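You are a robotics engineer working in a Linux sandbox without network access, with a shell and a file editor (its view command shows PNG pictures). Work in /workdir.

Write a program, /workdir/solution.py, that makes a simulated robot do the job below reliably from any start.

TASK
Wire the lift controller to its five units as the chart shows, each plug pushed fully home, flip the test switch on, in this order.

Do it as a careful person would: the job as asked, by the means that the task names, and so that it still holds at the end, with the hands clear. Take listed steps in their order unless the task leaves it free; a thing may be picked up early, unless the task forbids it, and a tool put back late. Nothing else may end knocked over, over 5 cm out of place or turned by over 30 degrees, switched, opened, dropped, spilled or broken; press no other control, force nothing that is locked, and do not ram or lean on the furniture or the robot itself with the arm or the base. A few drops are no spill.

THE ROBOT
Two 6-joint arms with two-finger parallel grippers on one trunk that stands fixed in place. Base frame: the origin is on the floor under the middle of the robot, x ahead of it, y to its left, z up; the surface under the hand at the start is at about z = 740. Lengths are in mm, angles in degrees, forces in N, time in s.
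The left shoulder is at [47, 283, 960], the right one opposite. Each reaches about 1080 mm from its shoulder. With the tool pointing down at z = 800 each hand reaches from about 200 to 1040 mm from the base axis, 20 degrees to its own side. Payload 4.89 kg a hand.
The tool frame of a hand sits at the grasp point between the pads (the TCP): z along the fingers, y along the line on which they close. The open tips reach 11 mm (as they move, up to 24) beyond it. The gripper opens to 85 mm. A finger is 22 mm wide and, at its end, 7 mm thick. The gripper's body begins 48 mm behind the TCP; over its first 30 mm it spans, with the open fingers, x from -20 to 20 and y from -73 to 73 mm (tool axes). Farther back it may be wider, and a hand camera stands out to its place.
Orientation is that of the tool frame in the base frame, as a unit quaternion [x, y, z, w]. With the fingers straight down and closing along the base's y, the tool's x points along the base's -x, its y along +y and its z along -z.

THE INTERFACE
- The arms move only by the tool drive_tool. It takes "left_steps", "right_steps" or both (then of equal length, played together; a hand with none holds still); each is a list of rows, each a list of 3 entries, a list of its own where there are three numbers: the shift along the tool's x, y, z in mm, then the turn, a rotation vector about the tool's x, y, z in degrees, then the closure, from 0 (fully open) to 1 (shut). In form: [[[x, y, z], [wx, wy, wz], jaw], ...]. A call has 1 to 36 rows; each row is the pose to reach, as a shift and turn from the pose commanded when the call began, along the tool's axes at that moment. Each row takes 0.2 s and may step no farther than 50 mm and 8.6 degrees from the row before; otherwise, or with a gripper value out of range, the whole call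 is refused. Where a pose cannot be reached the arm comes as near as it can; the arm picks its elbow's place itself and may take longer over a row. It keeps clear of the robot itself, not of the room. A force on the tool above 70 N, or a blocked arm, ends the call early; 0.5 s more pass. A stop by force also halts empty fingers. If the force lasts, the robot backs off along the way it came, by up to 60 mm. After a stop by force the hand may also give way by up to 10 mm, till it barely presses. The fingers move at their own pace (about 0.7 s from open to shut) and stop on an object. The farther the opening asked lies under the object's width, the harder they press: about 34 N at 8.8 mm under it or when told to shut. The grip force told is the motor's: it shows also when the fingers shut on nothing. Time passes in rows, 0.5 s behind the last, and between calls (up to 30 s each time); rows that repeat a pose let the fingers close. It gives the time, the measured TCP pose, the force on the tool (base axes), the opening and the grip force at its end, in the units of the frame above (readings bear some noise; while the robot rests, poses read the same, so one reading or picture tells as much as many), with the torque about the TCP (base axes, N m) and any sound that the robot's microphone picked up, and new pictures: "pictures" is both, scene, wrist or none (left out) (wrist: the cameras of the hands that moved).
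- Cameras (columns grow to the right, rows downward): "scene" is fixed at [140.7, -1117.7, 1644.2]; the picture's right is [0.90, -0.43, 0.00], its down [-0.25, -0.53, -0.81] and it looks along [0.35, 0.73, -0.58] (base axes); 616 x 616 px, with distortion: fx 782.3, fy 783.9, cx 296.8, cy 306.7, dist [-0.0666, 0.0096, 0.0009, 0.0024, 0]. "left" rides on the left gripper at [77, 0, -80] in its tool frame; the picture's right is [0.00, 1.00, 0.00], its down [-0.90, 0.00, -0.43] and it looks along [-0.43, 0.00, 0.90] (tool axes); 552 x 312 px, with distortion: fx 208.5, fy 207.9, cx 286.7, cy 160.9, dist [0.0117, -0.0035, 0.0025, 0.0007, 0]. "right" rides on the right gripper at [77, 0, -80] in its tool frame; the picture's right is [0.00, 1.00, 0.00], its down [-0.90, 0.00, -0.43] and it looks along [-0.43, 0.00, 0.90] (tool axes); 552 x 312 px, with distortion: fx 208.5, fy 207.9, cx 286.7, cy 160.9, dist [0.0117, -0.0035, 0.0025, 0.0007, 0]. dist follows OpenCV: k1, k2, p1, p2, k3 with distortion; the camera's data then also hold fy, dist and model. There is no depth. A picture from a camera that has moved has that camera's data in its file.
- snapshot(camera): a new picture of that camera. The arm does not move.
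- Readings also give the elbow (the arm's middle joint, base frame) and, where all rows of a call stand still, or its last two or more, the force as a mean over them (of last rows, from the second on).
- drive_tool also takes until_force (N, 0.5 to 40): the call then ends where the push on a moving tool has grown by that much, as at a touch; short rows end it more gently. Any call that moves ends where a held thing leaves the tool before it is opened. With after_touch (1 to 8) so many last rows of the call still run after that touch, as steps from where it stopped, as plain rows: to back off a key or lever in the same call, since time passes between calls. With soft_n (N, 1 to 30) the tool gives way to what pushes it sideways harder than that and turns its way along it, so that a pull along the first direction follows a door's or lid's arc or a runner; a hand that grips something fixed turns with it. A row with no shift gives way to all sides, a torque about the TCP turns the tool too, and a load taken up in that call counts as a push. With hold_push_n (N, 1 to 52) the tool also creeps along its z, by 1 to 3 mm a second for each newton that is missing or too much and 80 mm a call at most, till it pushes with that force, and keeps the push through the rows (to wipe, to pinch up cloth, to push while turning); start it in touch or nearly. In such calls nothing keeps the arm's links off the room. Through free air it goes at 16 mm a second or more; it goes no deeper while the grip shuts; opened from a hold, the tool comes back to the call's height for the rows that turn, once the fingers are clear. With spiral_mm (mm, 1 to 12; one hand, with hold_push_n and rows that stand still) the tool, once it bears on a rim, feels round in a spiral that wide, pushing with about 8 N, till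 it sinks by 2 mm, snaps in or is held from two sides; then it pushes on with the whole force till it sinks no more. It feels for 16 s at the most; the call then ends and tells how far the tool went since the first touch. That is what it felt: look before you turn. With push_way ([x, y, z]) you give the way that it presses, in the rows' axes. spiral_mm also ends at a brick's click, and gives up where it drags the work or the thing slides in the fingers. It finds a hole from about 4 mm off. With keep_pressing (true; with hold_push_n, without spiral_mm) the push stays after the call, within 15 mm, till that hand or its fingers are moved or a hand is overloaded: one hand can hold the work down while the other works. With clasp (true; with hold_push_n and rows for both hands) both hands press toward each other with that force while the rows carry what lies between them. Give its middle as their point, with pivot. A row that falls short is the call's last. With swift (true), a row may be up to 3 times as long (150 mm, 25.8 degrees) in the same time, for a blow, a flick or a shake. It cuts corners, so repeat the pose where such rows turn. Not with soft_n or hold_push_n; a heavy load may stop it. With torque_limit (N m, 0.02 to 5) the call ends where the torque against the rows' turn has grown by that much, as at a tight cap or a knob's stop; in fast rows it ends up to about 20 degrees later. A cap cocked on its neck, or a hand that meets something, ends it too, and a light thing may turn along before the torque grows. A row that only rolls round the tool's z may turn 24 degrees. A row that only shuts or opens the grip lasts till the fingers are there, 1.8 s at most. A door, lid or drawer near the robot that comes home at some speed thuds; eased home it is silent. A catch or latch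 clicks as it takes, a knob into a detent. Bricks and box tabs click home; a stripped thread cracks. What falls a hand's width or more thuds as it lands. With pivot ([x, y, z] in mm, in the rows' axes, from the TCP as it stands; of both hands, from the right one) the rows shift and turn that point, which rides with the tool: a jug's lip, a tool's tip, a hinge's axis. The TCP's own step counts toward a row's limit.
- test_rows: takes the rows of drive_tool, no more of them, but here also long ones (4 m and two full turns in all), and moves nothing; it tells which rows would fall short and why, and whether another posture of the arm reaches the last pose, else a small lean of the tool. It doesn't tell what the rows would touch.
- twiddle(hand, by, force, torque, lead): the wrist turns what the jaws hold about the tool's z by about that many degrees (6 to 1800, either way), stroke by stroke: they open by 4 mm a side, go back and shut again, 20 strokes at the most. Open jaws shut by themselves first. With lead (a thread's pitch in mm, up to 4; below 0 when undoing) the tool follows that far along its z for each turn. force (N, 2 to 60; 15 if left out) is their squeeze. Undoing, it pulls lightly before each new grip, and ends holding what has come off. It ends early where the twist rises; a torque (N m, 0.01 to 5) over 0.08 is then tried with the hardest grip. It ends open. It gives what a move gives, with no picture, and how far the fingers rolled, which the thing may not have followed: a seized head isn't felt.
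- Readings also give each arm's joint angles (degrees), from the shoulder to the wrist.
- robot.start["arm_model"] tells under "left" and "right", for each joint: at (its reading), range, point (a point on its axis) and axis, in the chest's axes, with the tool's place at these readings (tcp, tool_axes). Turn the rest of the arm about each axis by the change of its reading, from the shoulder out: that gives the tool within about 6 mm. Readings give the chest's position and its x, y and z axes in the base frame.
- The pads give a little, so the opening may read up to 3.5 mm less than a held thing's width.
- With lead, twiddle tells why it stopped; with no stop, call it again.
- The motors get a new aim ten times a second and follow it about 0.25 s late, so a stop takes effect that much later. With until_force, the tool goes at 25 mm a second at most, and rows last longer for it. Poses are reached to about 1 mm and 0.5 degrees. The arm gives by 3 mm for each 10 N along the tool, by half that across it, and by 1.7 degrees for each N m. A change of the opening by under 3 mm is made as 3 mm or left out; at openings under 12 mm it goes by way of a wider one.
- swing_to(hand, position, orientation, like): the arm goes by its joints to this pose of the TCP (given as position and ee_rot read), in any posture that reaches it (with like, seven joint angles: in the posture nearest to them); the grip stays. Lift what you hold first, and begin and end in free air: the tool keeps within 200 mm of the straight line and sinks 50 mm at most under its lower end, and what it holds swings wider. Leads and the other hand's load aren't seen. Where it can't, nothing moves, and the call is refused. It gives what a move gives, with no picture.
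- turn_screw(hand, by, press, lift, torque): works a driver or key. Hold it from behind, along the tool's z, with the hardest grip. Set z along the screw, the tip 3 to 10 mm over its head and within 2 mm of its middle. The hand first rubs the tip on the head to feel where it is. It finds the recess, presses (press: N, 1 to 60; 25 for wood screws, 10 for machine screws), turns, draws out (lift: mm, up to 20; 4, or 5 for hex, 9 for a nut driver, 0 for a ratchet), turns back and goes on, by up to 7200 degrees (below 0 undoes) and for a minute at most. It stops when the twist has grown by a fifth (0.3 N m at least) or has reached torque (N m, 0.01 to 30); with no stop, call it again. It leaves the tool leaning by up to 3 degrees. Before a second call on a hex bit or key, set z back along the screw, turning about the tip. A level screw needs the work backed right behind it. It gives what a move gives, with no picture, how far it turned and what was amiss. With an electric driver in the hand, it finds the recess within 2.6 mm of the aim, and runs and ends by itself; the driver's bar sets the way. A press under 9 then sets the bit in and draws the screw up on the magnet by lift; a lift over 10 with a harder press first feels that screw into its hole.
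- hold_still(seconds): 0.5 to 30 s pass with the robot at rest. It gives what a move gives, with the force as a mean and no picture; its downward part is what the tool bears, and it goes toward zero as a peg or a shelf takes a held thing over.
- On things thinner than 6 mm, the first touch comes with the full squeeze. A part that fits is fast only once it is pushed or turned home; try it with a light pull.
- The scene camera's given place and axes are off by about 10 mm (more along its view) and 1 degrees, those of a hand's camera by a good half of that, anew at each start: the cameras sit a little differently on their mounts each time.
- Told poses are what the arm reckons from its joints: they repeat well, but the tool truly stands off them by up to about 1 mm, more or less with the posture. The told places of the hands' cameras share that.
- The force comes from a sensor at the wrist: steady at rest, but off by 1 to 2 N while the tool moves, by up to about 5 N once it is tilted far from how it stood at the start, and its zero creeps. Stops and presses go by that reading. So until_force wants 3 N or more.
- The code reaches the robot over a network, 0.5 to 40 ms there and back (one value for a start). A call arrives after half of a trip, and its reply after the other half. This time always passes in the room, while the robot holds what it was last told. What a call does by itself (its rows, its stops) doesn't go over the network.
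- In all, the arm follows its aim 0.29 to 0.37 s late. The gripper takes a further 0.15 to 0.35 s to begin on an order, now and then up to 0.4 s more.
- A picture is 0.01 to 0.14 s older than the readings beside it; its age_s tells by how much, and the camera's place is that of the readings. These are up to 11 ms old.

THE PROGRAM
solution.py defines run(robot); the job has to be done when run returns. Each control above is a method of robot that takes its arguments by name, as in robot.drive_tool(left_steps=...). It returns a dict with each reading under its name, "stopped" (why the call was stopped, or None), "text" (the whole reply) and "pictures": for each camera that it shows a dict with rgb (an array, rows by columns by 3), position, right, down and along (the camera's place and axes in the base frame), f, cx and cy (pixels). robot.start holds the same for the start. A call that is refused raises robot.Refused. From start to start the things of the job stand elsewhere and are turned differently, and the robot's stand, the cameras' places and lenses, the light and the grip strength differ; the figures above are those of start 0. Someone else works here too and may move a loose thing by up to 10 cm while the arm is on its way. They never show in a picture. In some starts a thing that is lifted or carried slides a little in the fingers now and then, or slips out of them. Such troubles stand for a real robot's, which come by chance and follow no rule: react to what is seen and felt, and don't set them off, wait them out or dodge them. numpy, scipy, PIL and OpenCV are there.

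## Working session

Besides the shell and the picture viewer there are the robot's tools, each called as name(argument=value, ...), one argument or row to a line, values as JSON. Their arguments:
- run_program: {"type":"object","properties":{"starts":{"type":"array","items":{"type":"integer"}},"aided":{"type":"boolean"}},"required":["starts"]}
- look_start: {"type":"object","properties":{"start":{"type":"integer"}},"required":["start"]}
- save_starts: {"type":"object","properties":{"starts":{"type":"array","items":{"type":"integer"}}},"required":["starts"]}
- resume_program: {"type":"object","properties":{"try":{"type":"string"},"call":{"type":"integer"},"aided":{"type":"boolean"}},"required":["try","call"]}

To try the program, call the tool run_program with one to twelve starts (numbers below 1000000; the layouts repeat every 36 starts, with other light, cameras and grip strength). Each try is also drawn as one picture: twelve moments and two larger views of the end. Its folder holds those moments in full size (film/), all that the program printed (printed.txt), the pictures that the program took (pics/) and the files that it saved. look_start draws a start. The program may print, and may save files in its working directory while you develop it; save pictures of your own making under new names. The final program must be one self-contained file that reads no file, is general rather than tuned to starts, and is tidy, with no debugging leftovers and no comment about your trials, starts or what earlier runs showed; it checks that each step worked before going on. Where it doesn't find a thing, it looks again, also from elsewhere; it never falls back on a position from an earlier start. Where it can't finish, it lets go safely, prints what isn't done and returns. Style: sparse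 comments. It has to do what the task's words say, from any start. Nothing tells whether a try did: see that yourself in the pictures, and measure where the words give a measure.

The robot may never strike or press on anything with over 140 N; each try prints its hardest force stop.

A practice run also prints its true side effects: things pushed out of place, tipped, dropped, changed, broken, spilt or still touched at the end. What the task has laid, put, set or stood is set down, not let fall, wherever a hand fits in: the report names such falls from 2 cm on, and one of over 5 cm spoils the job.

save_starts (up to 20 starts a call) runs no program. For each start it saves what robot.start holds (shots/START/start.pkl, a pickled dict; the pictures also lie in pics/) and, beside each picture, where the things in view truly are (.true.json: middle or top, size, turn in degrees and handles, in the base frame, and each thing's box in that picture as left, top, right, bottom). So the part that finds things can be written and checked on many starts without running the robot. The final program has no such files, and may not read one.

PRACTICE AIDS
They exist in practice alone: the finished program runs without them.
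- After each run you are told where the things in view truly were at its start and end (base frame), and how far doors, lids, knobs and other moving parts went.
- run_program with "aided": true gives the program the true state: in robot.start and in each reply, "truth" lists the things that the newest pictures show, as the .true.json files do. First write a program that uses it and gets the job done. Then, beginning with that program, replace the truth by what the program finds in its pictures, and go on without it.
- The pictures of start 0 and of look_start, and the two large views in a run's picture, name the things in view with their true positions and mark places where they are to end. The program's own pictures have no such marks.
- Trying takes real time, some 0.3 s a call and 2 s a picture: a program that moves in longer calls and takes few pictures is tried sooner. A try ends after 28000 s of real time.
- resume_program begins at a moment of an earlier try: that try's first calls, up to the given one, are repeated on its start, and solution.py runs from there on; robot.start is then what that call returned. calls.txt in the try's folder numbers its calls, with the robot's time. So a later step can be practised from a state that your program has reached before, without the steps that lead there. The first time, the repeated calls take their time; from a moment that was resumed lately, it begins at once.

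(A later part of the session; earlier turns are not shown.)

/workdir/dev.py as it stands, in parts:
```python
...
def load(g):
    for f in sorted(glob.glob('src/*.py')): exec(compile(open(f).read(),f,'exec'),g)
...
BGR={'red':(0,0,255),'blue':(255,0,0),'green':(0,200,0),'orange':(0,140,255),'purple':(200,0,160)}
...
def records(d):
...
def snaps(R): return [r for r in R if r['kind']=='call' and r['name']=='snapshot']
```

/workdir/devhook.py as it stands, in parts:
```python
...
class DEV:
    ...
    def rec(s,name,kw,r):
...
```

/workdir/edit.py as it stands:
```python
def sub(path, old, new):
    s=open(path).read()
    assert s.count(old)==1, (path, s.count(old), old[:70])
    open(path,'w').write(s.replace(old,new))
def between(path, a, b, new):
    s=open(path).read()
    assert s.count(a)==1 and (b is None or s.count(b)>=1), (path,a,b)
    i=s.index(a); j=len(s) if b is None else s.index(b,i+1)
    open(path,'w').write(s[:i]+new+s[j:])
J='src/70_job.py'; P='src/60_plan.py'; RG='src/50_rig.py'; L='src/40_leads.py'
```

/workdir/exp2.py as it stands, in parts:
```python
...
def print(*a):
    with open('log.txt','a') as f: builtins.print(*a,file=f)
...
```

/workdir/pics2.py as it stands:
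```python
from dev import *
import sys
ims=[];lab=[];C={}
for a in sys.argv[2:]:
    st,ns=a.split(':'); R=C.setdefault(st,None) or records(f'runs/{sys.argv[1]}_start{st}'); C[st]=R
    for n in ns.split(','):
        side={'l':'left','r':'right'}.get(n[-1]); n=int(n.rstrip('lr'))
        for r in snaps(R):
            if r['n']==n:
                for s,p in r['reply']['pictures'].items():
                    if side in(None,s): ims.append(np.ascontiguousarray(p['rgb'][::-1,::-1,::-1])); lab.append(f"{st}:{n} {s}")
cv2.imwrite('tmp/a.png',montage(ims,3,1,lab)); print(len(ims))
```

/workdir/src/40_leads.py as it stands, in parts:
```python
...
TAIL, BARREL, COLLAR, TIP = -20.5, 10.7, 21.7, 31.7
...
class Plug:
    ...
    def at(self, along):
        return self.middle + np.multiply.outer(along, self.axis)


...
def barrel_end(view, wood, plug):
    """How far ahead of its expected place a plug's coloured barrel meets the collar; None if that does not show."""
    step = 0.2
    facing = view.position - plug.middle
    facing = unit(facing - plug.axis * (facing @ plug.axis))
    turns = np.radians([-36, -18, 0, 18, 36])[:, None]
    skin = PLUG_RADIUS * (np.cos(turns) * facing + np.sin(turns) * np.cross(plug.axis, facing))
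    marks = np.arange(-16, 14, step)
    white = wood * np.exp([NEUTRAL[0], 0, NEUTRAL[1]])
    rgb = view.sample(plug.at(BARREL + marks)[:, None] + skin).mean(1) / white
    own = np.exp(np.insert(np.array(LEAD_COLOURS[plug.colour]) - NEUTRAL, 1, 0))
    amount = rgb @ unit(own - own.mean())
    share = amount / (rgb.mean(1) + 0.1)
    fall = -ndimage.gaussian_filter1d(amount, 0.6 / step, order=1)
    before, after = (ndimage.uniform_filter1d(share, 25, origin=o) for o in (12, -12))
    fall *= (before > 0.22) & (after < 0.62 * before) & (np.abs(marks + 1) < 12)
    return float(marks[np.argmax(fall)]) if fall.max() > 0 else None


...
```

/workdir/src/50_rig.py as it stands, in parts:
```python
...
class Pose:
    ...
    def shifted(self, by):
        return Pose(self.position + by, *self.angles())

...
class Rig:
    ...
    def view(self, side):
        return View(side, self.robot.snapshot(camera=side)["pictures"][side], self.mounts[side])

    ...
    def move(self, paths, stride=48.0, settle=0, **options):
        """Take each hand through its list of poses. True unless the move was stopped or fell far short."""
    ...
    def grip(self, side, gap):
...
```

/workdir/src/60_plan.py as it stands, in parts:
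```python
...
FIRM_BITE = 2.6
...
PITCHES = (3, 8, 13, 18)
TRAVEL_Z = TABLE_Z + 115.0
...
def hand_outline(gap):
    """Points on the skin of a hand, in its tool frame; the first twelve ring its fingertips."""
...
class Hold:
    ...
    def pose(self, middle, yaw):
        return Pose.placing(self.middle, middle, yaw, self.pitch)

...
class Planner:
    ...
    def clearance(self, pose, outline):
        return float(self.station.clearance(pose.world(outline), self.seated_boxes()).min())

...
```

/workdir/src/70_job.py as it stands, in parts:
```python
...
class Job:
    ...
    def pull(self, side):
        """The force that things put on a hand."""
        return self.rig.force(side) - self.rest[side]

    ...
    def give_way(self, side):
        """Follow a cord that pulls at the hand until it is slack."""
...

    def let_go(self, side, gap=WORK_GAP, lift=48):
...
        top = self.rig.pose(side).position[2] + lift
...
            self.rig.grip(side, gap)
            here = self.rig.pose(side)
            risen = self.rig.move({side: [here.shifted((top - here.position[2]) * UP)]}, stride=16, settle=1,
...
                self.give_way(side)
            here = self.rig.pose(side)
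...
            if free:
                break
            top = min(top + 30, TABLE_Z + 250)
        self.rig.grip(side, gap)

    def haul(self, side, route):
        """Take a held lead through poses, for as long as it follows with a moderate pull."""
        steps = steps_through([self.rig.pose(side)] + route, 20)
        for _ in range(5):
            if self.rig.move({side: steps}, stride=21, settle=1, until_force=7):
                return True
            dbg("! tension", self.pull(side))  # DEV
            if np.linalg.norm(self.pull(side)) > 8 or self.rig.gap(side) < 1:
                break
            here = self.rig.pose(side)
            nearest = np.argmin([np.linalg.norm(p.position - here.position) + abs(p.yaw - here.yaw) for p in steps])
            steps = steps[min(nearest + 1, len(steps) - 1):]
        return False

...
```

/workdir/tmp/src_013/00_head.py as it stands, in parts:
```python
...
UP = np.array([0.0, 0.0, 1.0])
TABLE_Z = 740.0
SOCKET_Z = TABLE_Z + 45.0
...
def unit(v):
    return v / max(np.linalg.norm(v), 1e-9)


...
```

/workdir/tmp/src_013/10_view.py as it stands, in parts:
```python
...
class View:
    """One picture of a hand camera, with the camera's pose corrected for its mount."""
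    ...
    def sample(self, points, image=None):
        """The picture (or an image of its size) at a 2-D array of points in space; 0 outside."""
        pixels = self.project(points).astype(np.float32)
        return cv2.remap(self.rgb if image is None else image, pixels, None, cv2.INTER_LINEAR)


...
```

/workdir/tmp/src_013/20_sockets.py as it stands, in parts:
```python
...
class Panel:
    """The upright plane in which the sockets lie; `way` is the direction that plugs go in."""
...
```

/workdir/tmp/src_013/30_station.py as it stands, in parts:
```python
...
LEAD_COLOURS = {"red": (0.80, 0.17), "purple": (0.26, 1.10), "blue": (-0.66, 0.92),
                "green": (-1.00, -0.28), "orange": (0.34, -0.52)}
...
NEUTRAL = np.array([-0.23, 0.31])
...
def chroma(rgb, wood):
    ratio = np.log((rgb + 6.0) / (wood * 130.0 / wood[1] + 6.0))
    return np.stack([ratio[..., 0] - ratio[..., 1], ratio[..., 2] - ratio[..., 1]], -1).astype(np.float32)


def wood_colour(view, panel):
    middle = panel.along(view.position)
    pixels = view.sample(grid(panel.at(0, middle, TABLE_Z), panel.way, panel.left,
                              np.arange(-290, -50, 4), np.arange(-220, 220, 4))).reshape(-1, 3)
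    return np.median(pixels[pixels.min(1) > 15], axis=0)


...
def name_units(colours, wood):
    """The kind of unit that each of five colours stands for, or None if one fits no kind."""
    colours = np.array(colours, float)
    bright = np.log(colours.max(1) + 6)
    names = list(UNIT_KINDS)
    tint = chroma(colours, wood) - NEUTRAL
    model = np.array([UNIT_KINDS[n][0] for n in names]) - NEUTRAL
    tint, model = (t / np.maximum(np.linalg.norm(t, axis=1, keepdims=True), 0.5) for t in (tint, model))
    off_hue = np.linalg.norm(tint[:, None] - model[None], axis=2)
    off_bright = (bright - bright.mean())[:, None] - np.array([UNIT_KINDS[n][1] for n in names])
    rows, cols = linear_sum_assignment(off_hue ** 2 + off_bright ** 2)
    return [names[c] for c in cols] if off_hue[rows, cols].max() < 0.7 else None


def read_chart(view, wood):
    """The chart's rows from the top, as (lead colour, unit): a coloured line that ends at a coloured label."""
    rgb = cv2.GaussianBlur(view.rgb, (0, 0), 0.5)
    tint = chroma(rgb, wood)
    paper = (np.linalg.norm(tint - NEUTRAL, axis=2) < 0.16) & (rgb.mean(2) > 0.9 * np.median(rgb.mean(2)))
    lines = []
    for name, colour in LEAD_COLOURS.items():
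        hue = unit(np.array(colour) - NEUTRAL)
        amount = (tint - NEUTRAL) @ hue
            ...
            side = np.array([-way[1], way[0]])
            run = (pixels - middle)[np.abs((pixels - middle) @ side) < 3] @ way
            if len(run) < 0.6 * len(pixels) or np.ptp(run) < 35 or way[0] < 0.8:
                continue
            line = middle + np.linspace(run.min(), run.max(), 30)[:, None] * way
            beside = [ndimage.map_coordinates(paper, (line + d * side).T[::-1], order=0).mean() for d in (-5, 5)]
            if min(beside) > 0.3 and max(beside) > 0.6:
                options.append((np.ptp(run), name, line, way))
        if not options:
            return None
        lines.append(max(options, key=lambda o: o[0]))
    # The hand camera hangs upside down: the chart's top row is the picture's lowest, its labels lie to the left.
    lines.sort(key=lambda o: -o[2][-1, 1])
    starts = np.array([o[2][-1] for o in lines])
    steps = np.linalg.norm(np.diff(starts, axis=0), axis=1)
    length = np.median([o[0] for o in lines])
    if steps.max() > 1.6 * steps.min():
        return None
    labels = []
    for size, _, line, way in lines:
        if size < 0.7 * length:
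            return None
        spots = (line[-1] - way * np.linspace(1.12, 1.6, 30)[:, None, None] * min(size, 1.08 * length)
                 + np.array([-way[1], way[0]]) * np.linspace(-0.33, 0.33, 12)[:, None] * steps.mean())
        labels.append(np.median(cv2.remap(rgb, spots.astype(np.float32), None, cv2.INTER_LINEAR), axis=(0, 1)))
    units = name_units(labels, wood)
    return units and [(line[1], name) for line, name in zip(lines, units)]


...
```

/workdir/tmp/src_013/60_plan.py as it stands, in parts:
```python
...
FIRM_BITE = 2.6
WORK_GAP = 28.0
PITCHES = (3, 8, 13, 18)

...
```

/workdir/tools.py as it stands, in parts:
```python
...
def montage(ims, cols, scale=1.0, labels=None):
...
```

View /workdir/tmp/a.png

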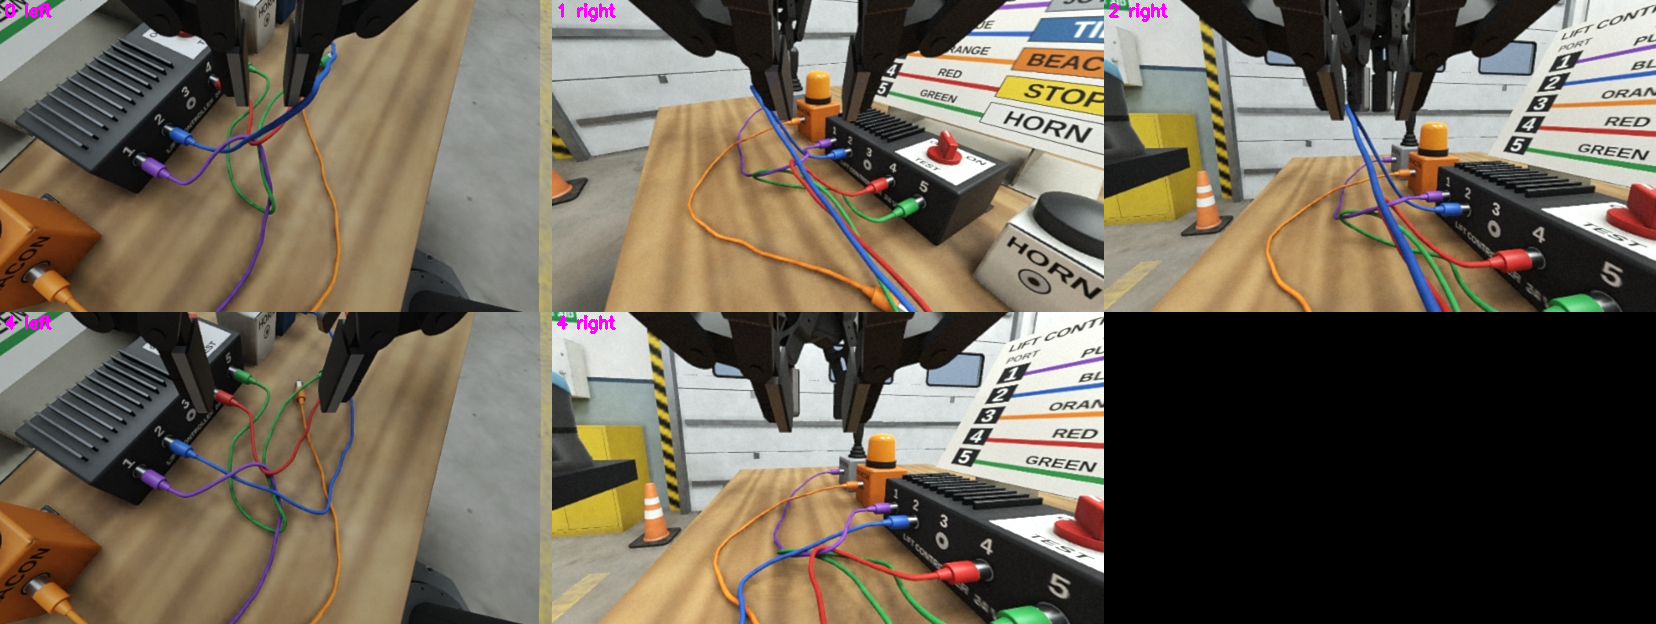

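```bash
cd /workdir && python3 - <<'EOF'
from edit import *
between(J,'    def let_go(self','    def haul(','''    def let_go(self, side, gap=WORK_GAP, lift=48):
        """Open the fingers and rise by feel; then spread them, which frees a cord caught at a knuckle."""
        top = self.rig.pose(side).position[2] + lift
        for attempt in range(8):
            self.rig.grip(side, gap)
            here = self.rig.pose(side)
            risen = self.rig.move({side: [here.shifted((top - here.position[2]) * UP)]}, stride=16, settle=1,
                                  until_force=6 + attempt)
            free = risen and np.linalg.norm(self.pull(side)) < 2.5
            if not free:
                self.give_way(side)
            here = self.rig.pose(side)
            if here.position[2] > SOCKET_Z + 30 and self.planner.clearance(here, hand_outline(WIDE_GAP)) > 3:
                gap = WIDE_GAP
            if free:
                break
            top = min(top + 30, TABLE_Z + 250)
        self.rig.grip(side, gap)

''')
sub(P,'WORK_GAP = 28.0\n','WORK_GAP, WIDE_GAP = 28.0, 66.0\n')
EOF
cat > t25.py <<'EOF'
from dev import *
import sys
load(globals())
d='runs/016_start21'; R=records(d); S=snaps(R)
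# wood from the survey views
pan=Panel([[815,-100,785],[815,100,785]])
wood={}
for r in S:
    if r['n']==7:
        for s,p in r['reply']['pictures'].items(): wood[s]=wood_colour(View(s,p),pan)
print(wood)
ims=[]
for r in S:
    if r['n'] in (8,13):
        for s,p in r['reply']['pictures'].items():
            v=View(s,p); rgb=cv2.GaussianBlur(v.rgb,(0,0),.5); tint=chroma(rgb,wood[s])
            paper=(np.linalg.norm(tint-NEUTRAL,axis=2)<0.16)&(rgb.mean(2)>0.9*np.median(rgb.mean(2)))
            im=np.zeros(rgb.shape,np.uint8); im[paper]=90
            for name,colour in LEAD_COLOURS.items():
                hue=unit(np.array(colour)-NEUTRAL); amount=(tint-NEUTRAL)@hue
                im[(amount>0.3)&(amount>0.93*np.linalg.norm(tint-NEUTRAL,axis=2))]=BGR[name]
            ims+=[np.ascontiguousarray(p['rgb'][::-1,::-1,::-1]),np.ascontiguousarray(im[::-1,::-1])]
            print(np.median(rgb.mean(2)),rgb[311-150,551-240],tint[311-150,551-240])
cv2.imwrite('tmp/a.png',montage(ims,2,1,['']*4))
EOF
python3 t25.py
```

```text
{}Traceback (most recent call last):
  File "/workdir/t25.py", line 16, in <module>
    v=View(s,p); rgb=cv2.GaussianBlur(v.rgb,(0,0),.5); tint=chroma(rgb,wood[s])
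                                                                       ~~~~^^^
KeyError: 'right'
```

View /workdir/tmp/a.png

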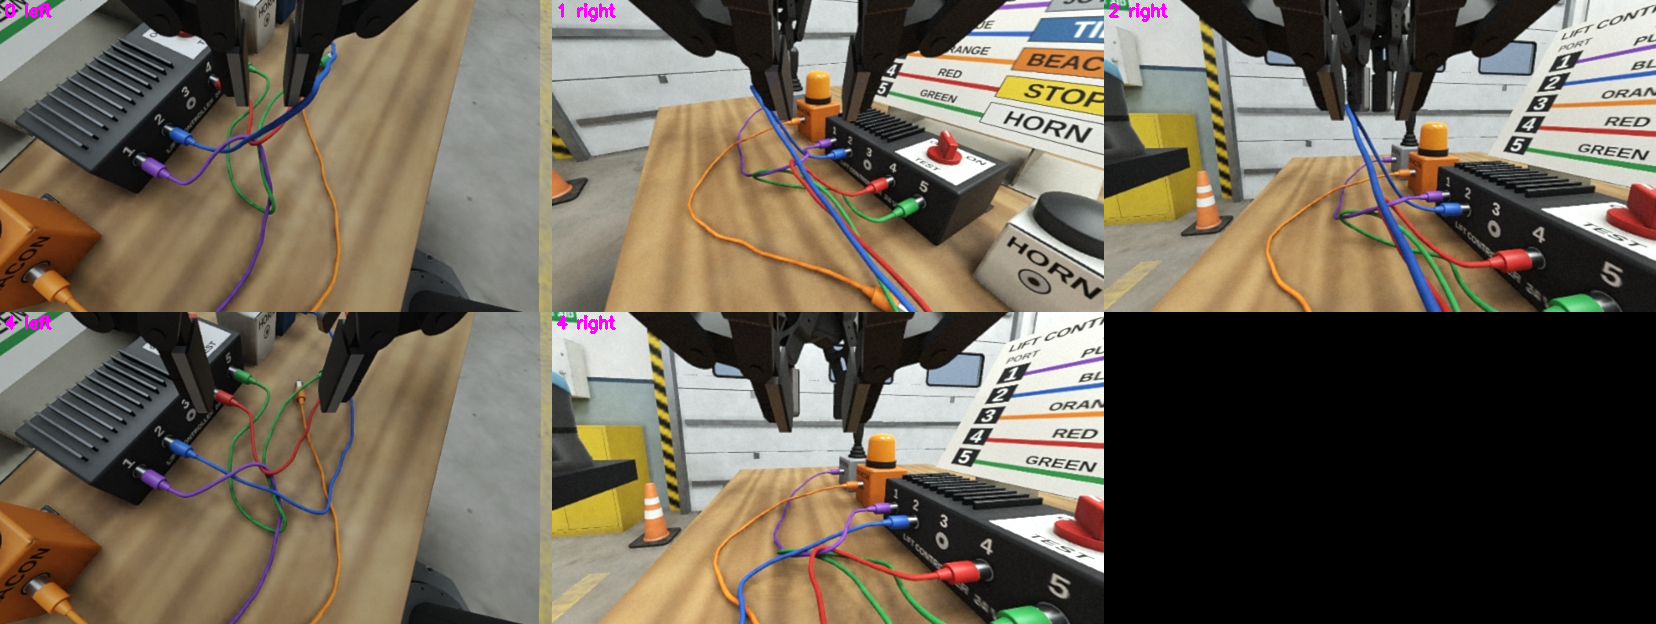

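```bash
cd /workdir && python3 - <<'EOF'
from dev import *
print([(r['n'],list(r['reply']['pictures'])) for r in snaps(records('runs/016_start21'))])
EOF
sed -i "s/if r\['n'\]==7:/if r['n']==6:/" t25.py; python3 t25.py
```

```text
[(1, ['left']), (1, ['right']), (2, ['left']), (2, ['right']), (3, ['left']), (3, ['right']), (4, ['left']), (4, ['right']), (5, ['left']), (5, ['right']), (6, ['left']), (6, ['right']), (8, ['right']), (9, ['right']), (11, ['right']), (13, ['left']), (15, ['right']), (15, ['left']), (15, ['right'])]
{'left': array([203.97, 158.24, 114.64], dtype=float32), 'right': array([203.39, 161.13, 116.49], dtype=float32)}
185.47577 [243.57 243.2  246.1 ] [-0.22  0.32]
170.98624 [214.63 202.27 190.97] [-0.19  0.25]
```

View /workdir/tmp/a.png

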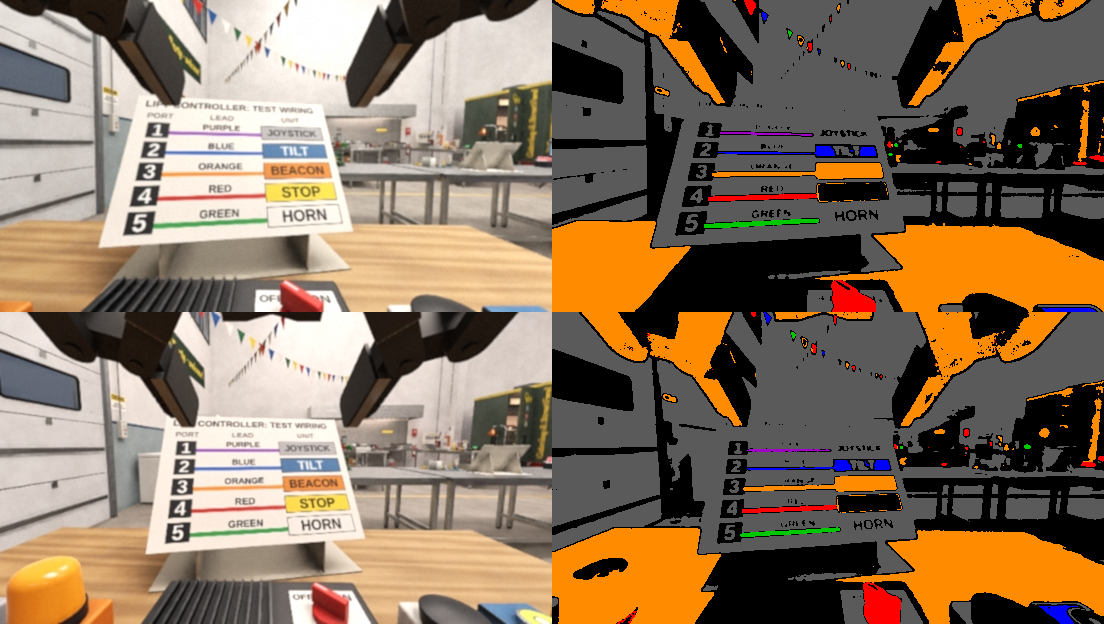

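```bash
cd /workdir && cat > mkcharts.py <<'EOF'
from dev import *
import re,os
load(globals())
out=[]
for d in sorted(glob.glob('runs/*')):
    if not os.path.exists(d+'/log.txt') or not os.path.exists(d+'/rec.pkl'): continue
    ns=[(int(m[1]),m[2]) for l in open(d+'/log.txt') for m in [re.match(r'\[(\d+) \d+s\] chart (.*)',l)] if m]
    if not ns: continue
    R=[]
    with open(d+'/rec.pkl','rb') as f:
        while True:
            try: r=pickle.load(f)
            except EOFError: break
            if r['n']>ns[-1][0]: break
            if r['kind']=='call':
                for p in (r['reply'].get('pictures') or {}).values(): p['rgb']=cv2.imdecode(p['rgb'],1)
            R.append(r)
    S=snaps(R); prev=max(r['n'] for r in S if r['n']<ns[0][0]); wood={}
    for r in S:
        if r['n']==prev:
            for s,p in r['reply']['pictures'].items():
                v=View(s,p); X=v.position[0]+145+77; wood[s]=wood_colour(v,Panel([[X,-100,785],[X,100,785]]))
    for n,res in ns:
        s,p=list([r for r in S if r['n']==n][0]['reply']['pictures'].items())[0]
        if s in wood: out.append((d,n,s,p,wood[s],res))
pickle.dump(out,open('tmp/charts.pkl','wb')); print(len(out),[(o[0],o[1]) for o in out if o[5]=='None'])
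EOF
python3 mkcharts.py; cat > t26.py <<'EOF'
from dev import *
load(globals())
src=open('src/30_station.py').read()
src=src.replace("        if not options:\n            return None","        if not options:\n            print('no line',name); return None").replace("    if steps.max() > 1.6 * steps.min():\n","    print(steps,[(o[1],round(o[0])) for o in lines])\n    if steps.max() > 1.6 * steps.min():\n").replace("    units = name_units(labels, wood)\n","    units = name_units(labels, wood); print(np.array(labels),units)\n")
exec(src)
for d,n,s,p,w,res in pickle.load(open('tmp/charts.pkl','rb')):
    if res=='None': print(d,n); read_chart(View(s,p),w)
EOF
python3 t26.py
```

```text
46 [('runs/013_start0', 8), ('runs/013_start11', 8), ('runs/013_start6', 8), ('runs/013_start6', 9), ('runs/016_start14', 8), ('runs/016_start14', 9), ('runs/016_start14', 11), ('runs/016_start16', 8), ('runs/016_start17', 8), ('runs/016_start17', 9), ('runs/016_start20', 8), ('runs/016_start21', 8), ('runs/016_start21', 9), ('runs/016_start21', 11), ('runs/016_start21', 13), ('runs/016_start21', 15)]
runs/013_start0 8
[20.77 22.85 25.5  28.28] [('purple', 95), ('blue', 101), ('orange', 105), ('red', 111), ('green', 118)]
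[[177.74 178.16 173.51]
 [143.99 164.8  176.83]
 [192.65 123.34  69.02]
 [213.15 188.83  72.37]
 [201.52 198.   187.41]] None
runs/013_start11 8
[21.49 24.07 27.98 30.74] [('purple', 99), ('blue', 105), ('orange', 110), ('red', 116), ('green', 124)]
[[163.92 153.33 140.43]
 [125.44 129.21 137.75]
 [206.98 125.38  65.99]
 [230.45 193.17  71.66]
 [218.32 204.1  183.5 ]] None
runs/013_start6 8
[17.15 20.82 22.35 24.32] [('purple', 78), ('blue', 131), ('orange', 85), ('red', 87), ('green', 93)]
[[115.93 115.92 111.45]
 [ 83.21  86.19 104.73]
 [133.37  81.55  39.16]
 [150.74 135.73  45.36]
 [140.57 138.85 130.65]] None
runs/013_start6 9
no line orange
runs/016_start14 8
[18.86 22.56 24.14 25.25] [('purple', 80), ('blue', 152), ('orange', 88), ('red', 91), ('green', 96)]
[[123.13 122.28 117.12]
 [ 94.62  93.05 108.31]
 [141.27  83.82  38.7 ]
 [167.58 147.16  45.87]
 [144.34 140.86 130.63]] None
runs/016_start14 9
[18.43 21.43 21.85 24.09] [('purple', 76), ('blue', 80), ('orange', 82), ('red', 83), ('green', 88)]
[[118.68 117.61 111.45]
 [ 65.19  82.49 104.15]
 [138.17  80.26  38.05]
 [162.88 141.86  44.49]
 [144.74 140.85 130.14]] ['JOYSTICK', 'TILT', 'BEACON', 'STOP', 'HORN']
runs/016_start14 11
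[18.46 21.85 23.22 26.67] [('purple', 81), ('blue', 157), ('orange', 91), ('red', 95), ('green', 100)]
[[126.97 126.05 120.75]
 [130.55 114.42 114.46]
 [147.82  89.3   43.43]
 [162.25 141.04  47.81]
 [162.44 158.43 148.05]] None
runs/016_start16 8
[19.55 20.4  23.55 25.63] [('purple', 83), ('blue', 87), ('orange', 91), ('red', 94), ('green', 100)]
[[124.66 122.09 120.6 ]
 [100.9  108.22 122.34]
 [149.75  85.39  42.39]
 [165.56 142.74  47.94]
 [155.43 150.85 143.75]] None
runs/016_start17 8
[19.59 20.89 24.06 27.06] [('purple', 91), ('blue', 96), ('orange', 101), ('red', 105), ('green', 114)]
[[170.9  173.86 169.32]
 [119.42 139.26 163.77]
 [186.29 129.1   70.34]
 [195.39 179.28  74.77]
 [190.24 190.12 181.68]] None
runs/016_start17 9
[19.19 20.88 22.2  24.75] [('purple', 86), ('blue', 91), ('orange', 93), ('red', 97), ('green', 103)]
[[156.7  159.14 155.37]
 [113.43 135.75 154.95]
 [171.79 120.34  65.23]
 [193.22 176.82  69.75]
 [180.94 180.34 172.08]] ['JOYSTICK', 'TILT', 'BEACON', 'STOP', 'HORN']
runs/016_start20 8
[19.84 22.1  23.75 27.94] [('purple', 94), ('blue', 98), ('orange', 103), ('red', 108), ('green', 116)]
[[138.41 134.38 123.42]
 [100.83 110.67 117.75]
 [164.23  95.41  44.07]
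 [188.76 159.38  47.73]
 [185.91 179.32 161.66]] None
runs/016_start21 8
[20.86 22.23 24.42 27.89] [('purple', 91), ('blue', 90), ('orange', 102), ('red', 107), ('green', 114)]
[[201.77 196.87 192.08]
 [154.9  173.73 195.89]
 [224.44 151.56  86.93]
 [237.87 218.81  91.31]
 [225.56 216.79 207.08]] None
runs/016_start21 9
[18.67 21.48 23.08 25.44] [('purple', 89), ('blue', 94), ('orange', 98), ('red', 100), ('green', 106)]
[[197.07 192.63 188.97]
 [151.05 167.95 191.39]
 [224.88 149.23  82.29]
 [236.04 213.79  87.48]
 [226.07 218.18 207.9 ]] None
runs/016_start21 11
[19.61 22.04 25.62 27.19] [('purple', 87), ('blue', 91), ('orange', 101), ('red', 106), ('green', 114)]
[[200.89 196.27 192.18]
 [154.57 170.71 193.17]
 [222.65 150.58  86.37]
 [235.   213.21  90.92]
 [222.24 214.13 203.72]] None
runs/016_start21 13
[18.43 19.86 22.93 23.83] [('purple', 82), ('blue', 87), ('orange', 91), ('red', 93), ('green', 98)]
[[197.39 188.21 184.12]
 [147.91 164.59 184.37]
 [221.84 140.93  78.92]
 [235.43 209.52  85.05]
 [223.16 210.   199.87]] ['JOYSTICK', 'TILT', 'BEACON', 'STOP', 'HORN']
runs/016_start21 15
no line purple
```

```bash
cd /workdir && python3 - <<'EOF'
from edit import *
S='src/30_station.py'
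sub(S,'''def read_chart(view, wood):''','''def neutral_grey(wood):
    return wood[1] * np.exp([NEUTRAL[0], 0, NEUTRAL[1]]) * wood / wood[1]


def label_colour(pixels, paper):
    """A label's colour as a share of the paper's, leaving out its black or white lettering."""
    pixels = pixels.reshape(-1, 3) / np.percentile(paper.reshape(-1, 3), 75, axis=0)
    pixels = pixels[pixels.max(1) >= np.percentile(pixels.max(1), 15)]
    depth = np.ptp(pixels, axis=1)
    if np.percentile(depth, 75) > 0.12:
        pixels = pixels[depth >= np.percentile(depth, 65)]
    return np.median(pixels, axis=0)


def read_chart(view, wood):'''.replace('wood[1] * np.exp([NEUTRAL[0], 0, NEUTRAL[1]]) * wood / wood[1]','wood * np.exp([NEUTRAL[0], 0, NEUTRAL[1]])'))
between(S,'''        spots = (line[-1] - way * np.linspace(1.12''','''    return units and''','''        across = np.array([-way[1], way[0]]) * np.linspace(-0.33, 0.33, 12)[:, None] * steps.mean()
        label, sheet = (cv2.remap(rgb, (line[-1] - way * min(size, 1.08 * length) * run[:, None, None] + across)
                                  .astype(np.float32), None, cv2.INTER_LINEAR)
                        for run in (np.linspace(1.1, 1.55, 30), np.linspace(0.6, 0.9, 20)))
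        labels.append(label_colour(label, sheet) * neutral_grey(wood))
    units = name_units(labels, wood)
''')
sub(L,'''    white = wood * np.exp([NEUTRAL[0], 0, NEUTRAL[1]])
    rgb = view.sample(plug.at(BARREL + marks)[:, None] + skin).mean(1) / white
''','''    rgb = view.sample(plug.at(BARREL + marks)[:, None] + skin).mean(1) / neutral_grey(wood)
''')
EOF
cat > t26.py <<'EOF'
from dev import *
load(globals())
src=open('src/30_station.py').read()
src=src.replace("        if not options:\n            return None","        if not options:\n            print('no line',name,end=' '); return None").replace("    return [names[c] for c in cols] if","    print('hue %.2f'%off_hue[rows,cols].max(),'JOY/HORN %.2f'%(bright[4]-bright[0]),end=' ')\n    return [names[c] for c in cols] if")
exec(src)
good=[('purple','JOYSTICK'),('blue','TILT'),('orange','BEACON'),('red','STOP'),('green','HORN')]
for d,n,s,p,w,res in pickle.load(open('tmp/charts.pkl','rb')):
    print(d[5:],n,end=' '); r=read_chart(View(s,p),w); print('ok' if r==good else r)
EOF
python3 t26.py | column -c 200
```

```text
bash: column: command not found
Exception ignored on flushing sys.stdout:
BrokenPipeError: [Errno 32] Broken pipe
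```

```bash
cd /workdir && python3 t26.py | paste - - | sed 's/_start/:/g'
```

```text
010:2 8 hue 0.18 JOY/HORN 0.27 ok	011:0 8 hue 0.26 JOY/HORN 0.18 ok
011:11 8 hue 0.27 JOY/HORN 0.31 ok	011:2 8 hue 0.19 JOY/HORN 0.28 ok
011:24 8 hue 0.28 JOY/HORN 0.18 ok	011:31 8 hue 0.27 JOY/HORN 0.25 ok
011:7 8 hue 0.25 JOY/HORN 0.31 ok	013:0 8 hue 0.25 JOY/HORN 0.20 ok
013:0 9 hue 0.23 JOY/HORN 0.17 ok	013:1 8 hue 0.26 JOY/HORN 0.31 ok
013:11 8 hue 0.27 JOY/HORN 0.34 ok	013:11 9 hue 0.24 JOY/HORN 0.32 ok
013:2 8 hue 0.21 JOY/HORN 0.29 ok	013:24 8 hue 0.28 JOY/HORN 0.20 ok
013:3 8 hue 0.26 JOY/HORN 0.24 ok	013:31 8 hue 0.26 JOY/HORN 0.30 ok
013:4 8 hue 0.26 JOY/HORN 0.32 ok	013:5 8 hue 0.22 JOY/HORN 0.40 ok
013:6 8 hue 0.18 JOY/HORN 0.30 ok	013:6 9 no line orange None
013:6 11 hue 0.18 JOY/HORN 0.31 ok	013:7 8 hue 0.25 JOY/HORN 0.28 ok
013:8 8 hue 0.20 JOY/HORN 0.35 ok	016:10 8 hue 0.27 JOY/HORN 0.23 ok
016:12 8 hue 0.20 JOY/HORN 0.40 ok	016:13 8 hue 0.21 JOY/HORN 0.38 ok
016:14 8 hue 0.19 JOY/HORN 0.35 ok	016:14 9 hue 0.18 JOY/HORN 0.30 ok
016:14 11 hue 0.20 JOY/HORN 0.33 ok	016:14 13 hue 0.21 JOY/HORN 0.36 ok
016:16 8 hue 0.22 JOY/HORN 0.36 ok	016:16 9 hue 0.21 JOY/HORN 0.34 ok
016:17 8 hue 0.23 JOY/HORN 0.23 ok	016:17 9 hue 0.22 JOY/HORN 0.19 ok
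016:17 11 hue 0.25 JOY/HORN 0.22 ok	016:18 8 hue 0.27 JOY/HORN 0.29 ok
016:19 8 hue 0.26 JOY/HORN 0.28 ok	016:20 8 hue 0.22 JOY/HORN 0.37 ok
016:20 9 hue 0.20 JOY/HORN 0.34 ok	016:21 8 hue 0.33 JOY/HORN 0.15 ok
016:21 9 hue 0.30 JOY/HORN 0.14 ok	016:21 11 hue 0.40 JOY/HORN 0.13 ok
016:21 13 hue 0.30 JOY/HORN 0.13 ok	016:21 15 no line purple None
016:22 8 hue 0.26 JOY/HORN 0.34 ok	016:9 8 hue 0.23 JOY/HORN 0.22 ok
```

```bash
cd /workdir && python3 brief.py 016_start17 016_start22 016_start18 016_start9| sed -E 's/ P\(([^)]*)\)//g; s/ g14\.[0-9]\/[0-9.]+//; s/tow [a-z]+ \[[^>]*> \[[^]]*\] \[[^]]*\]//' | cut -c1-210 | grep -v -E "^[0-9]+ [0-9]+s [A-Za-z0-9 ]+ plug: short -?0\.[0-9]+ bite [0-9.]+ ang [-0-9,]+ e[-0-9.]+ e[-0-9.]+ <snap> seat True$"
```

```text
##### runs/016_start17

75 161s port 4 red left plug: short 2.66 bite 3.93 ang 122,3,0 e-0.8 e-1.4 <snap> seat True
102 218s port 1 purple right plug: short 3.06 bite 3.56 ang -90,3,0 e-1.0 e-1.4 <snap> seat True
125 279s port 3 orange right plug: short 6.46 bite 0.15 ang -97,3,-0 e1.2 LAYDOWN
162 364s port 3 orange right plug: short 2.46 bite 4.13 ang -102,3,0 e0.8 e0.2 <snap> seat True
188 417s port 5 green right tow:  0.95 1.0
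201 450s JOYSTICK purple left plug: short 2.04 bite 2.62 ang 74,13,-0 e-0.4 e-1.8 <snap> seat True
244 536s nothing:
244 536s nothing:
246 541s nothing:
248 546s nothing:
250 549s port 5 green right tow: seat False
254 557s nothing:
256 562s port 5 green left tow:  0.94 1.0  no cord 19.5
264 582s port 5 green left plug: short -0.43 bite 3.81 ang 66,3,-9 eNone ! tension [ 0.2 0.4 -2.3] ! tension [-0.4 2.9 -2.9] ! tension [-0.2 0.2 -2. ] ! tension [-0.4 -0.7 -2. ] ! tension [-0.3 -0.7 -2.2] CARRY
306 680s inspection: seat True seat True seat True seat True seat True seat True seat True seat True seat True seat True <click> STOP(the torque grew by the amount asked;) turned [-45.54 0.24 -0.27] [0.0, 0.01,
##### runs/016_start18

54 124s port 3 orange right tow:  0.97 0.5
67 161s port 3 orange right plug: short 4.16 bite 2.43 ang -42,3,0 e1.6 e1.2 <snap> seat True
112 256s HORN green right plug: short 4.36 bite 2.24 ang -102,3,0 g17.5/35.5
121 282s HORN green right tow:  0.93 -0.5
133 318s HORN green right plug: short 3.16 bite 3.45 ang -46,3,-0 e1.6 e0.8 ! spiral 6.44 [18.28 1.41 -4.05] seat True seat True
249 572s port 2 blue left plug: short 3.06 bite 3.53 ang 85,3,0 e-0.8 e-1.2 <snap> seat True
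269 615s inspection: seat True seat True seat True seat True seat True seat True seat True seat True seat True seat True
283 641s HORN green press home: <snap> seat True
294 660s inspection: seat True seat True seat True seat True seat True seat True seat True seat True seat True seat True <click> STOP(the torque grew by the amount asked;) turned [-45.18 -0.19 0.17] [-0.03, 0.0
##### runs/016_start22

49 113s BEACON orange right tow:  1.0 -1.0
61 148s BEACON orange left plug: short -0.09 bite 2.86 ang 60,13,-5 e1.4 e4.4 LAYDOWN
101 241s TILT blue right plug: short -0.24 bite 6.84 ang -59,3,-0 g16.6/32.6
109 264s BEACON orange left plug: short 3.2 bite 2.45 ang 82,8,-0 e-4.4 e-4.4 LAYDOWN
147 351s TILT blue right tow:  0.87 -0.5
274 628s port 1 purple right plug: short 0.06 bite 6.54 ang -72,3,0 e-1.2 ! tension [ 0.3 -1. -0.2] ! tension [ 0.1 -1.4 -0.5] ! tension [ 0.8 -2.7 -1.1] ! tension [ 0.8 -3.9 -1.4] ! tension [ 0.9 -6.5 -1.8] CA
298 678s port 1 purple right plug: short 3.74 bite 0.94 ang -44,13,-0 e-2.8 LAYDOWN
336 767s inspection: seat True seat True seat True seat True seat True seat True seat True seat True seat True seat True <click> STOP(the torque grew by the amount asked;) turned [-45.28 0.26 -0.02] [-0.15, -0.
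##### runs/016_start9

195 412s HORN green right plug:
197 420s HORN green right plug:
200 429s port 3 orange left plug: NOPLUG
204 436s port 3 orange left tow:  0.92 1.0 ! tension [ 3.5 -1.1 -0.6] ! tension [ 6.3 -1.2 -1.5] ! tension [ 8.2 -1.8 -1.7] ! giving way [ 8.2 -1.8 -0. ] ! giving way [ 4.3 -0.7 -0. ] ! giving way [ 3.6 -0.1 -0
228 483s port 3 orange right plug:
232 492s HORN green right plug: STOP(the force on the tool changed by as ) short 9.86 bite -3.27 ang -108,3,-0 g22.8/1.0
241 513s port 3 orange right tow:  0.91 2.5 STOP(the force on the tool changed by as )  no cord 20.8
250 532s port 3 orange right plug:
254 541s port 3 orange left tow:  0.92 0.5
266 577s HORN green right plug: STOP(the force on the tool changed by as ) short 2.66 bite 3.94 ang -102,3,-0 e-0.6 e-0.8 <snap> seat True
292 621s port 3 orange right plug: STOP(the force on the tool changed by as ) short 3.56 bite 2.99 ang -63,3,-0 e0.6 e-0.0 <snap> seat True
316 663s inspection: seat True seat True seat True seat True seat True seat True seat True seat True seat True seat True <click> STOP(the torque grew by the amount asked;) turned [-45.18 0.04 -0.11] [0.03, 0.07
```

```bash
cd /workdir && grep -E "^\[(13[3-9]|14[0-9]|15[0-9]|27[0-9]|28[0-9]|29[0-4]) " runs/016_start18/log.txt | grep -E "pressed|spiral|seated. HORN|heard|in hand|lowered" | cut -c1-220; echo; for s in 13 14; do grep -B3 -A4 "! spiral" runs/016_start$s/log.txt | grep -E "pressed|spiral|seated" | cut -c1-200; done; echo; grep -E "^\[(24[4-9]|25[0-9]|26[0-9]|27[0-9]) " runs/016_start17/log.txt | grep -v ">>" | cut -c1-170;  python3 pics2.py 016 17:244,256,264 9:200,250
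```

```text
[138 327s] lowered 3.16 [-0.57  0.   20.55] 3.45 [-46.05   2.87  -0.02]
[139 329s] in hand 1.6
[140 338s] in hand 0.8
[146 347s] pressed HORN -3.3:0 0.6:0 4.9:1 6.4:7 6.5:12 6.4:17 [-17.2  -1.    3.3]
[149 359s] ! spiral 6.44 [18.28  1.41 -4.05]
[149 359s] pressed HORN 14.2:1 [-1.2 -0.4 -0.5]
[150 360s] seated? HORN -0.4 True
[152 364s] seated? HORN -1.0 True
[159 378s] lowered 0.47 [-1.12  0.   21.05] 2.95 [67.28  2.94 -8.84]
[273 623s] seated? HORN -2.2 True
[288 650s]    >> ['heard: snap']
[291 654s] pressed HORN 7.7:-1 snap 8.0:11 9.2:13 9.3:18 9.3:27 [-26.5   0.7   6.1]
[294 660s] seated? HORN -0.6 True

[137 284s] pressed HORN -3.0:0 1.3:0 2.9:7 2.9:14 3.0:19 [-19.   -1.4   3.3]
[140 295s] ! spiral 2.91 [12.58 -0.27 -2.24]
[145 301s] pressed HORN 8.4:1 8.4:11 10.2:14 snap 12.1:14 12.3:19 12.3:26 [-25.9  -3.3   7.4]
[148 306s] seated? HORN -0.4 True
[232 502s] pressed port 1 -2.5:1 1.0:0 3.5:4 3.5:12 3.5:15 3.5:19 [-18.9  -4.7   2. ]
[235 513s] ! spiral 3.56 [12.81 -0.81 -3.02]
[240 519s] pressed port 1 8.7:2 8.7:12 10.0:15 snap 12.3:15 12.6:17 12.8:24 [-24.1  -4.8   5.5]
[243 525s] seated? port 1 -0.4 True

[244 536s] survey
[244 536s]   option port 5 green 4.1 None
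[244 536s] === doing nothing
[244 536s] survey
[244 536s]   option port 5 green 4.1 None
[244 536s] === doing nothing
[246 541s] survey
[246 541s]   option port 5 green 4.13 None
[246 541s] === doing nothing
[248 546s] survey
[248 546s]   option port 5 green 4.11 None
[248 546s] === doing nothing
[250 549s] survey
[250 549s]   option port 5 green 4.12 None
[250 549s] === doing port 5 green right tow
[252 553s] seated? port 5 None False
[254 557s] survey
[254 557s]   option port 5 green 4.71 None
[254 557s] === doing nothing
[256 562s] survey
[256 562s]   option port 5 green 4.7 None
[256 562s] === doing port 5 green left tow
[257 567s] tow green [666.91 157.74 764.  ] [84.47  0.    0.  ] -> [553.77  44.61 790.5 ] [70.94  0.    0.  ] 0.94 1.0
[260 572s]   no cord 19.5
[264 582s] survey 
[264 582s]   clutter green [699.54 256.04 747.5 ] 0.0 0.5 91.5
[264 582s]   option port 5 green 5.64 left firm=True 1.21 [ 63.08   3.   -13.  ] 22
[264 582s] === doing port 5 green left plug
[266 587s] close-up [(array([699.89, 256.83, 747.5 ]), 67, np.float64(1.39))]
[266 587s]   clutter green [699.89 256.83 747.5 ] 0.0 0.0 91.5
[269 592s] lowered -0.43 [-1.77  0.   20.19] 3.81 [66.36  2.79 -8.95]
[270 593s] gripped 14.9 26.0
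[270 593s] in hand None
[271 597s] ! tension [ 0.2  0.4 -2.3]
[272 599s] ! tension [-0.4  2.9 -2.9]
[273 600s] ! tension [-0.2  0.2 -2. ]
[274 601s] ! tension [-0.4 -0.7 -2. ]
[275 606s] ! tension [-0.3 -0.7 -2.2]
[275 606s] carried False 14.9 [-0.3 -0.7 -2.2]
[275 606s] lay down [623.81 174.14 768.08] [74.99  2.79  0.  ]
[276 612s] carried True 14.9 [ 0.1 -1.5 -1.6]
12
```

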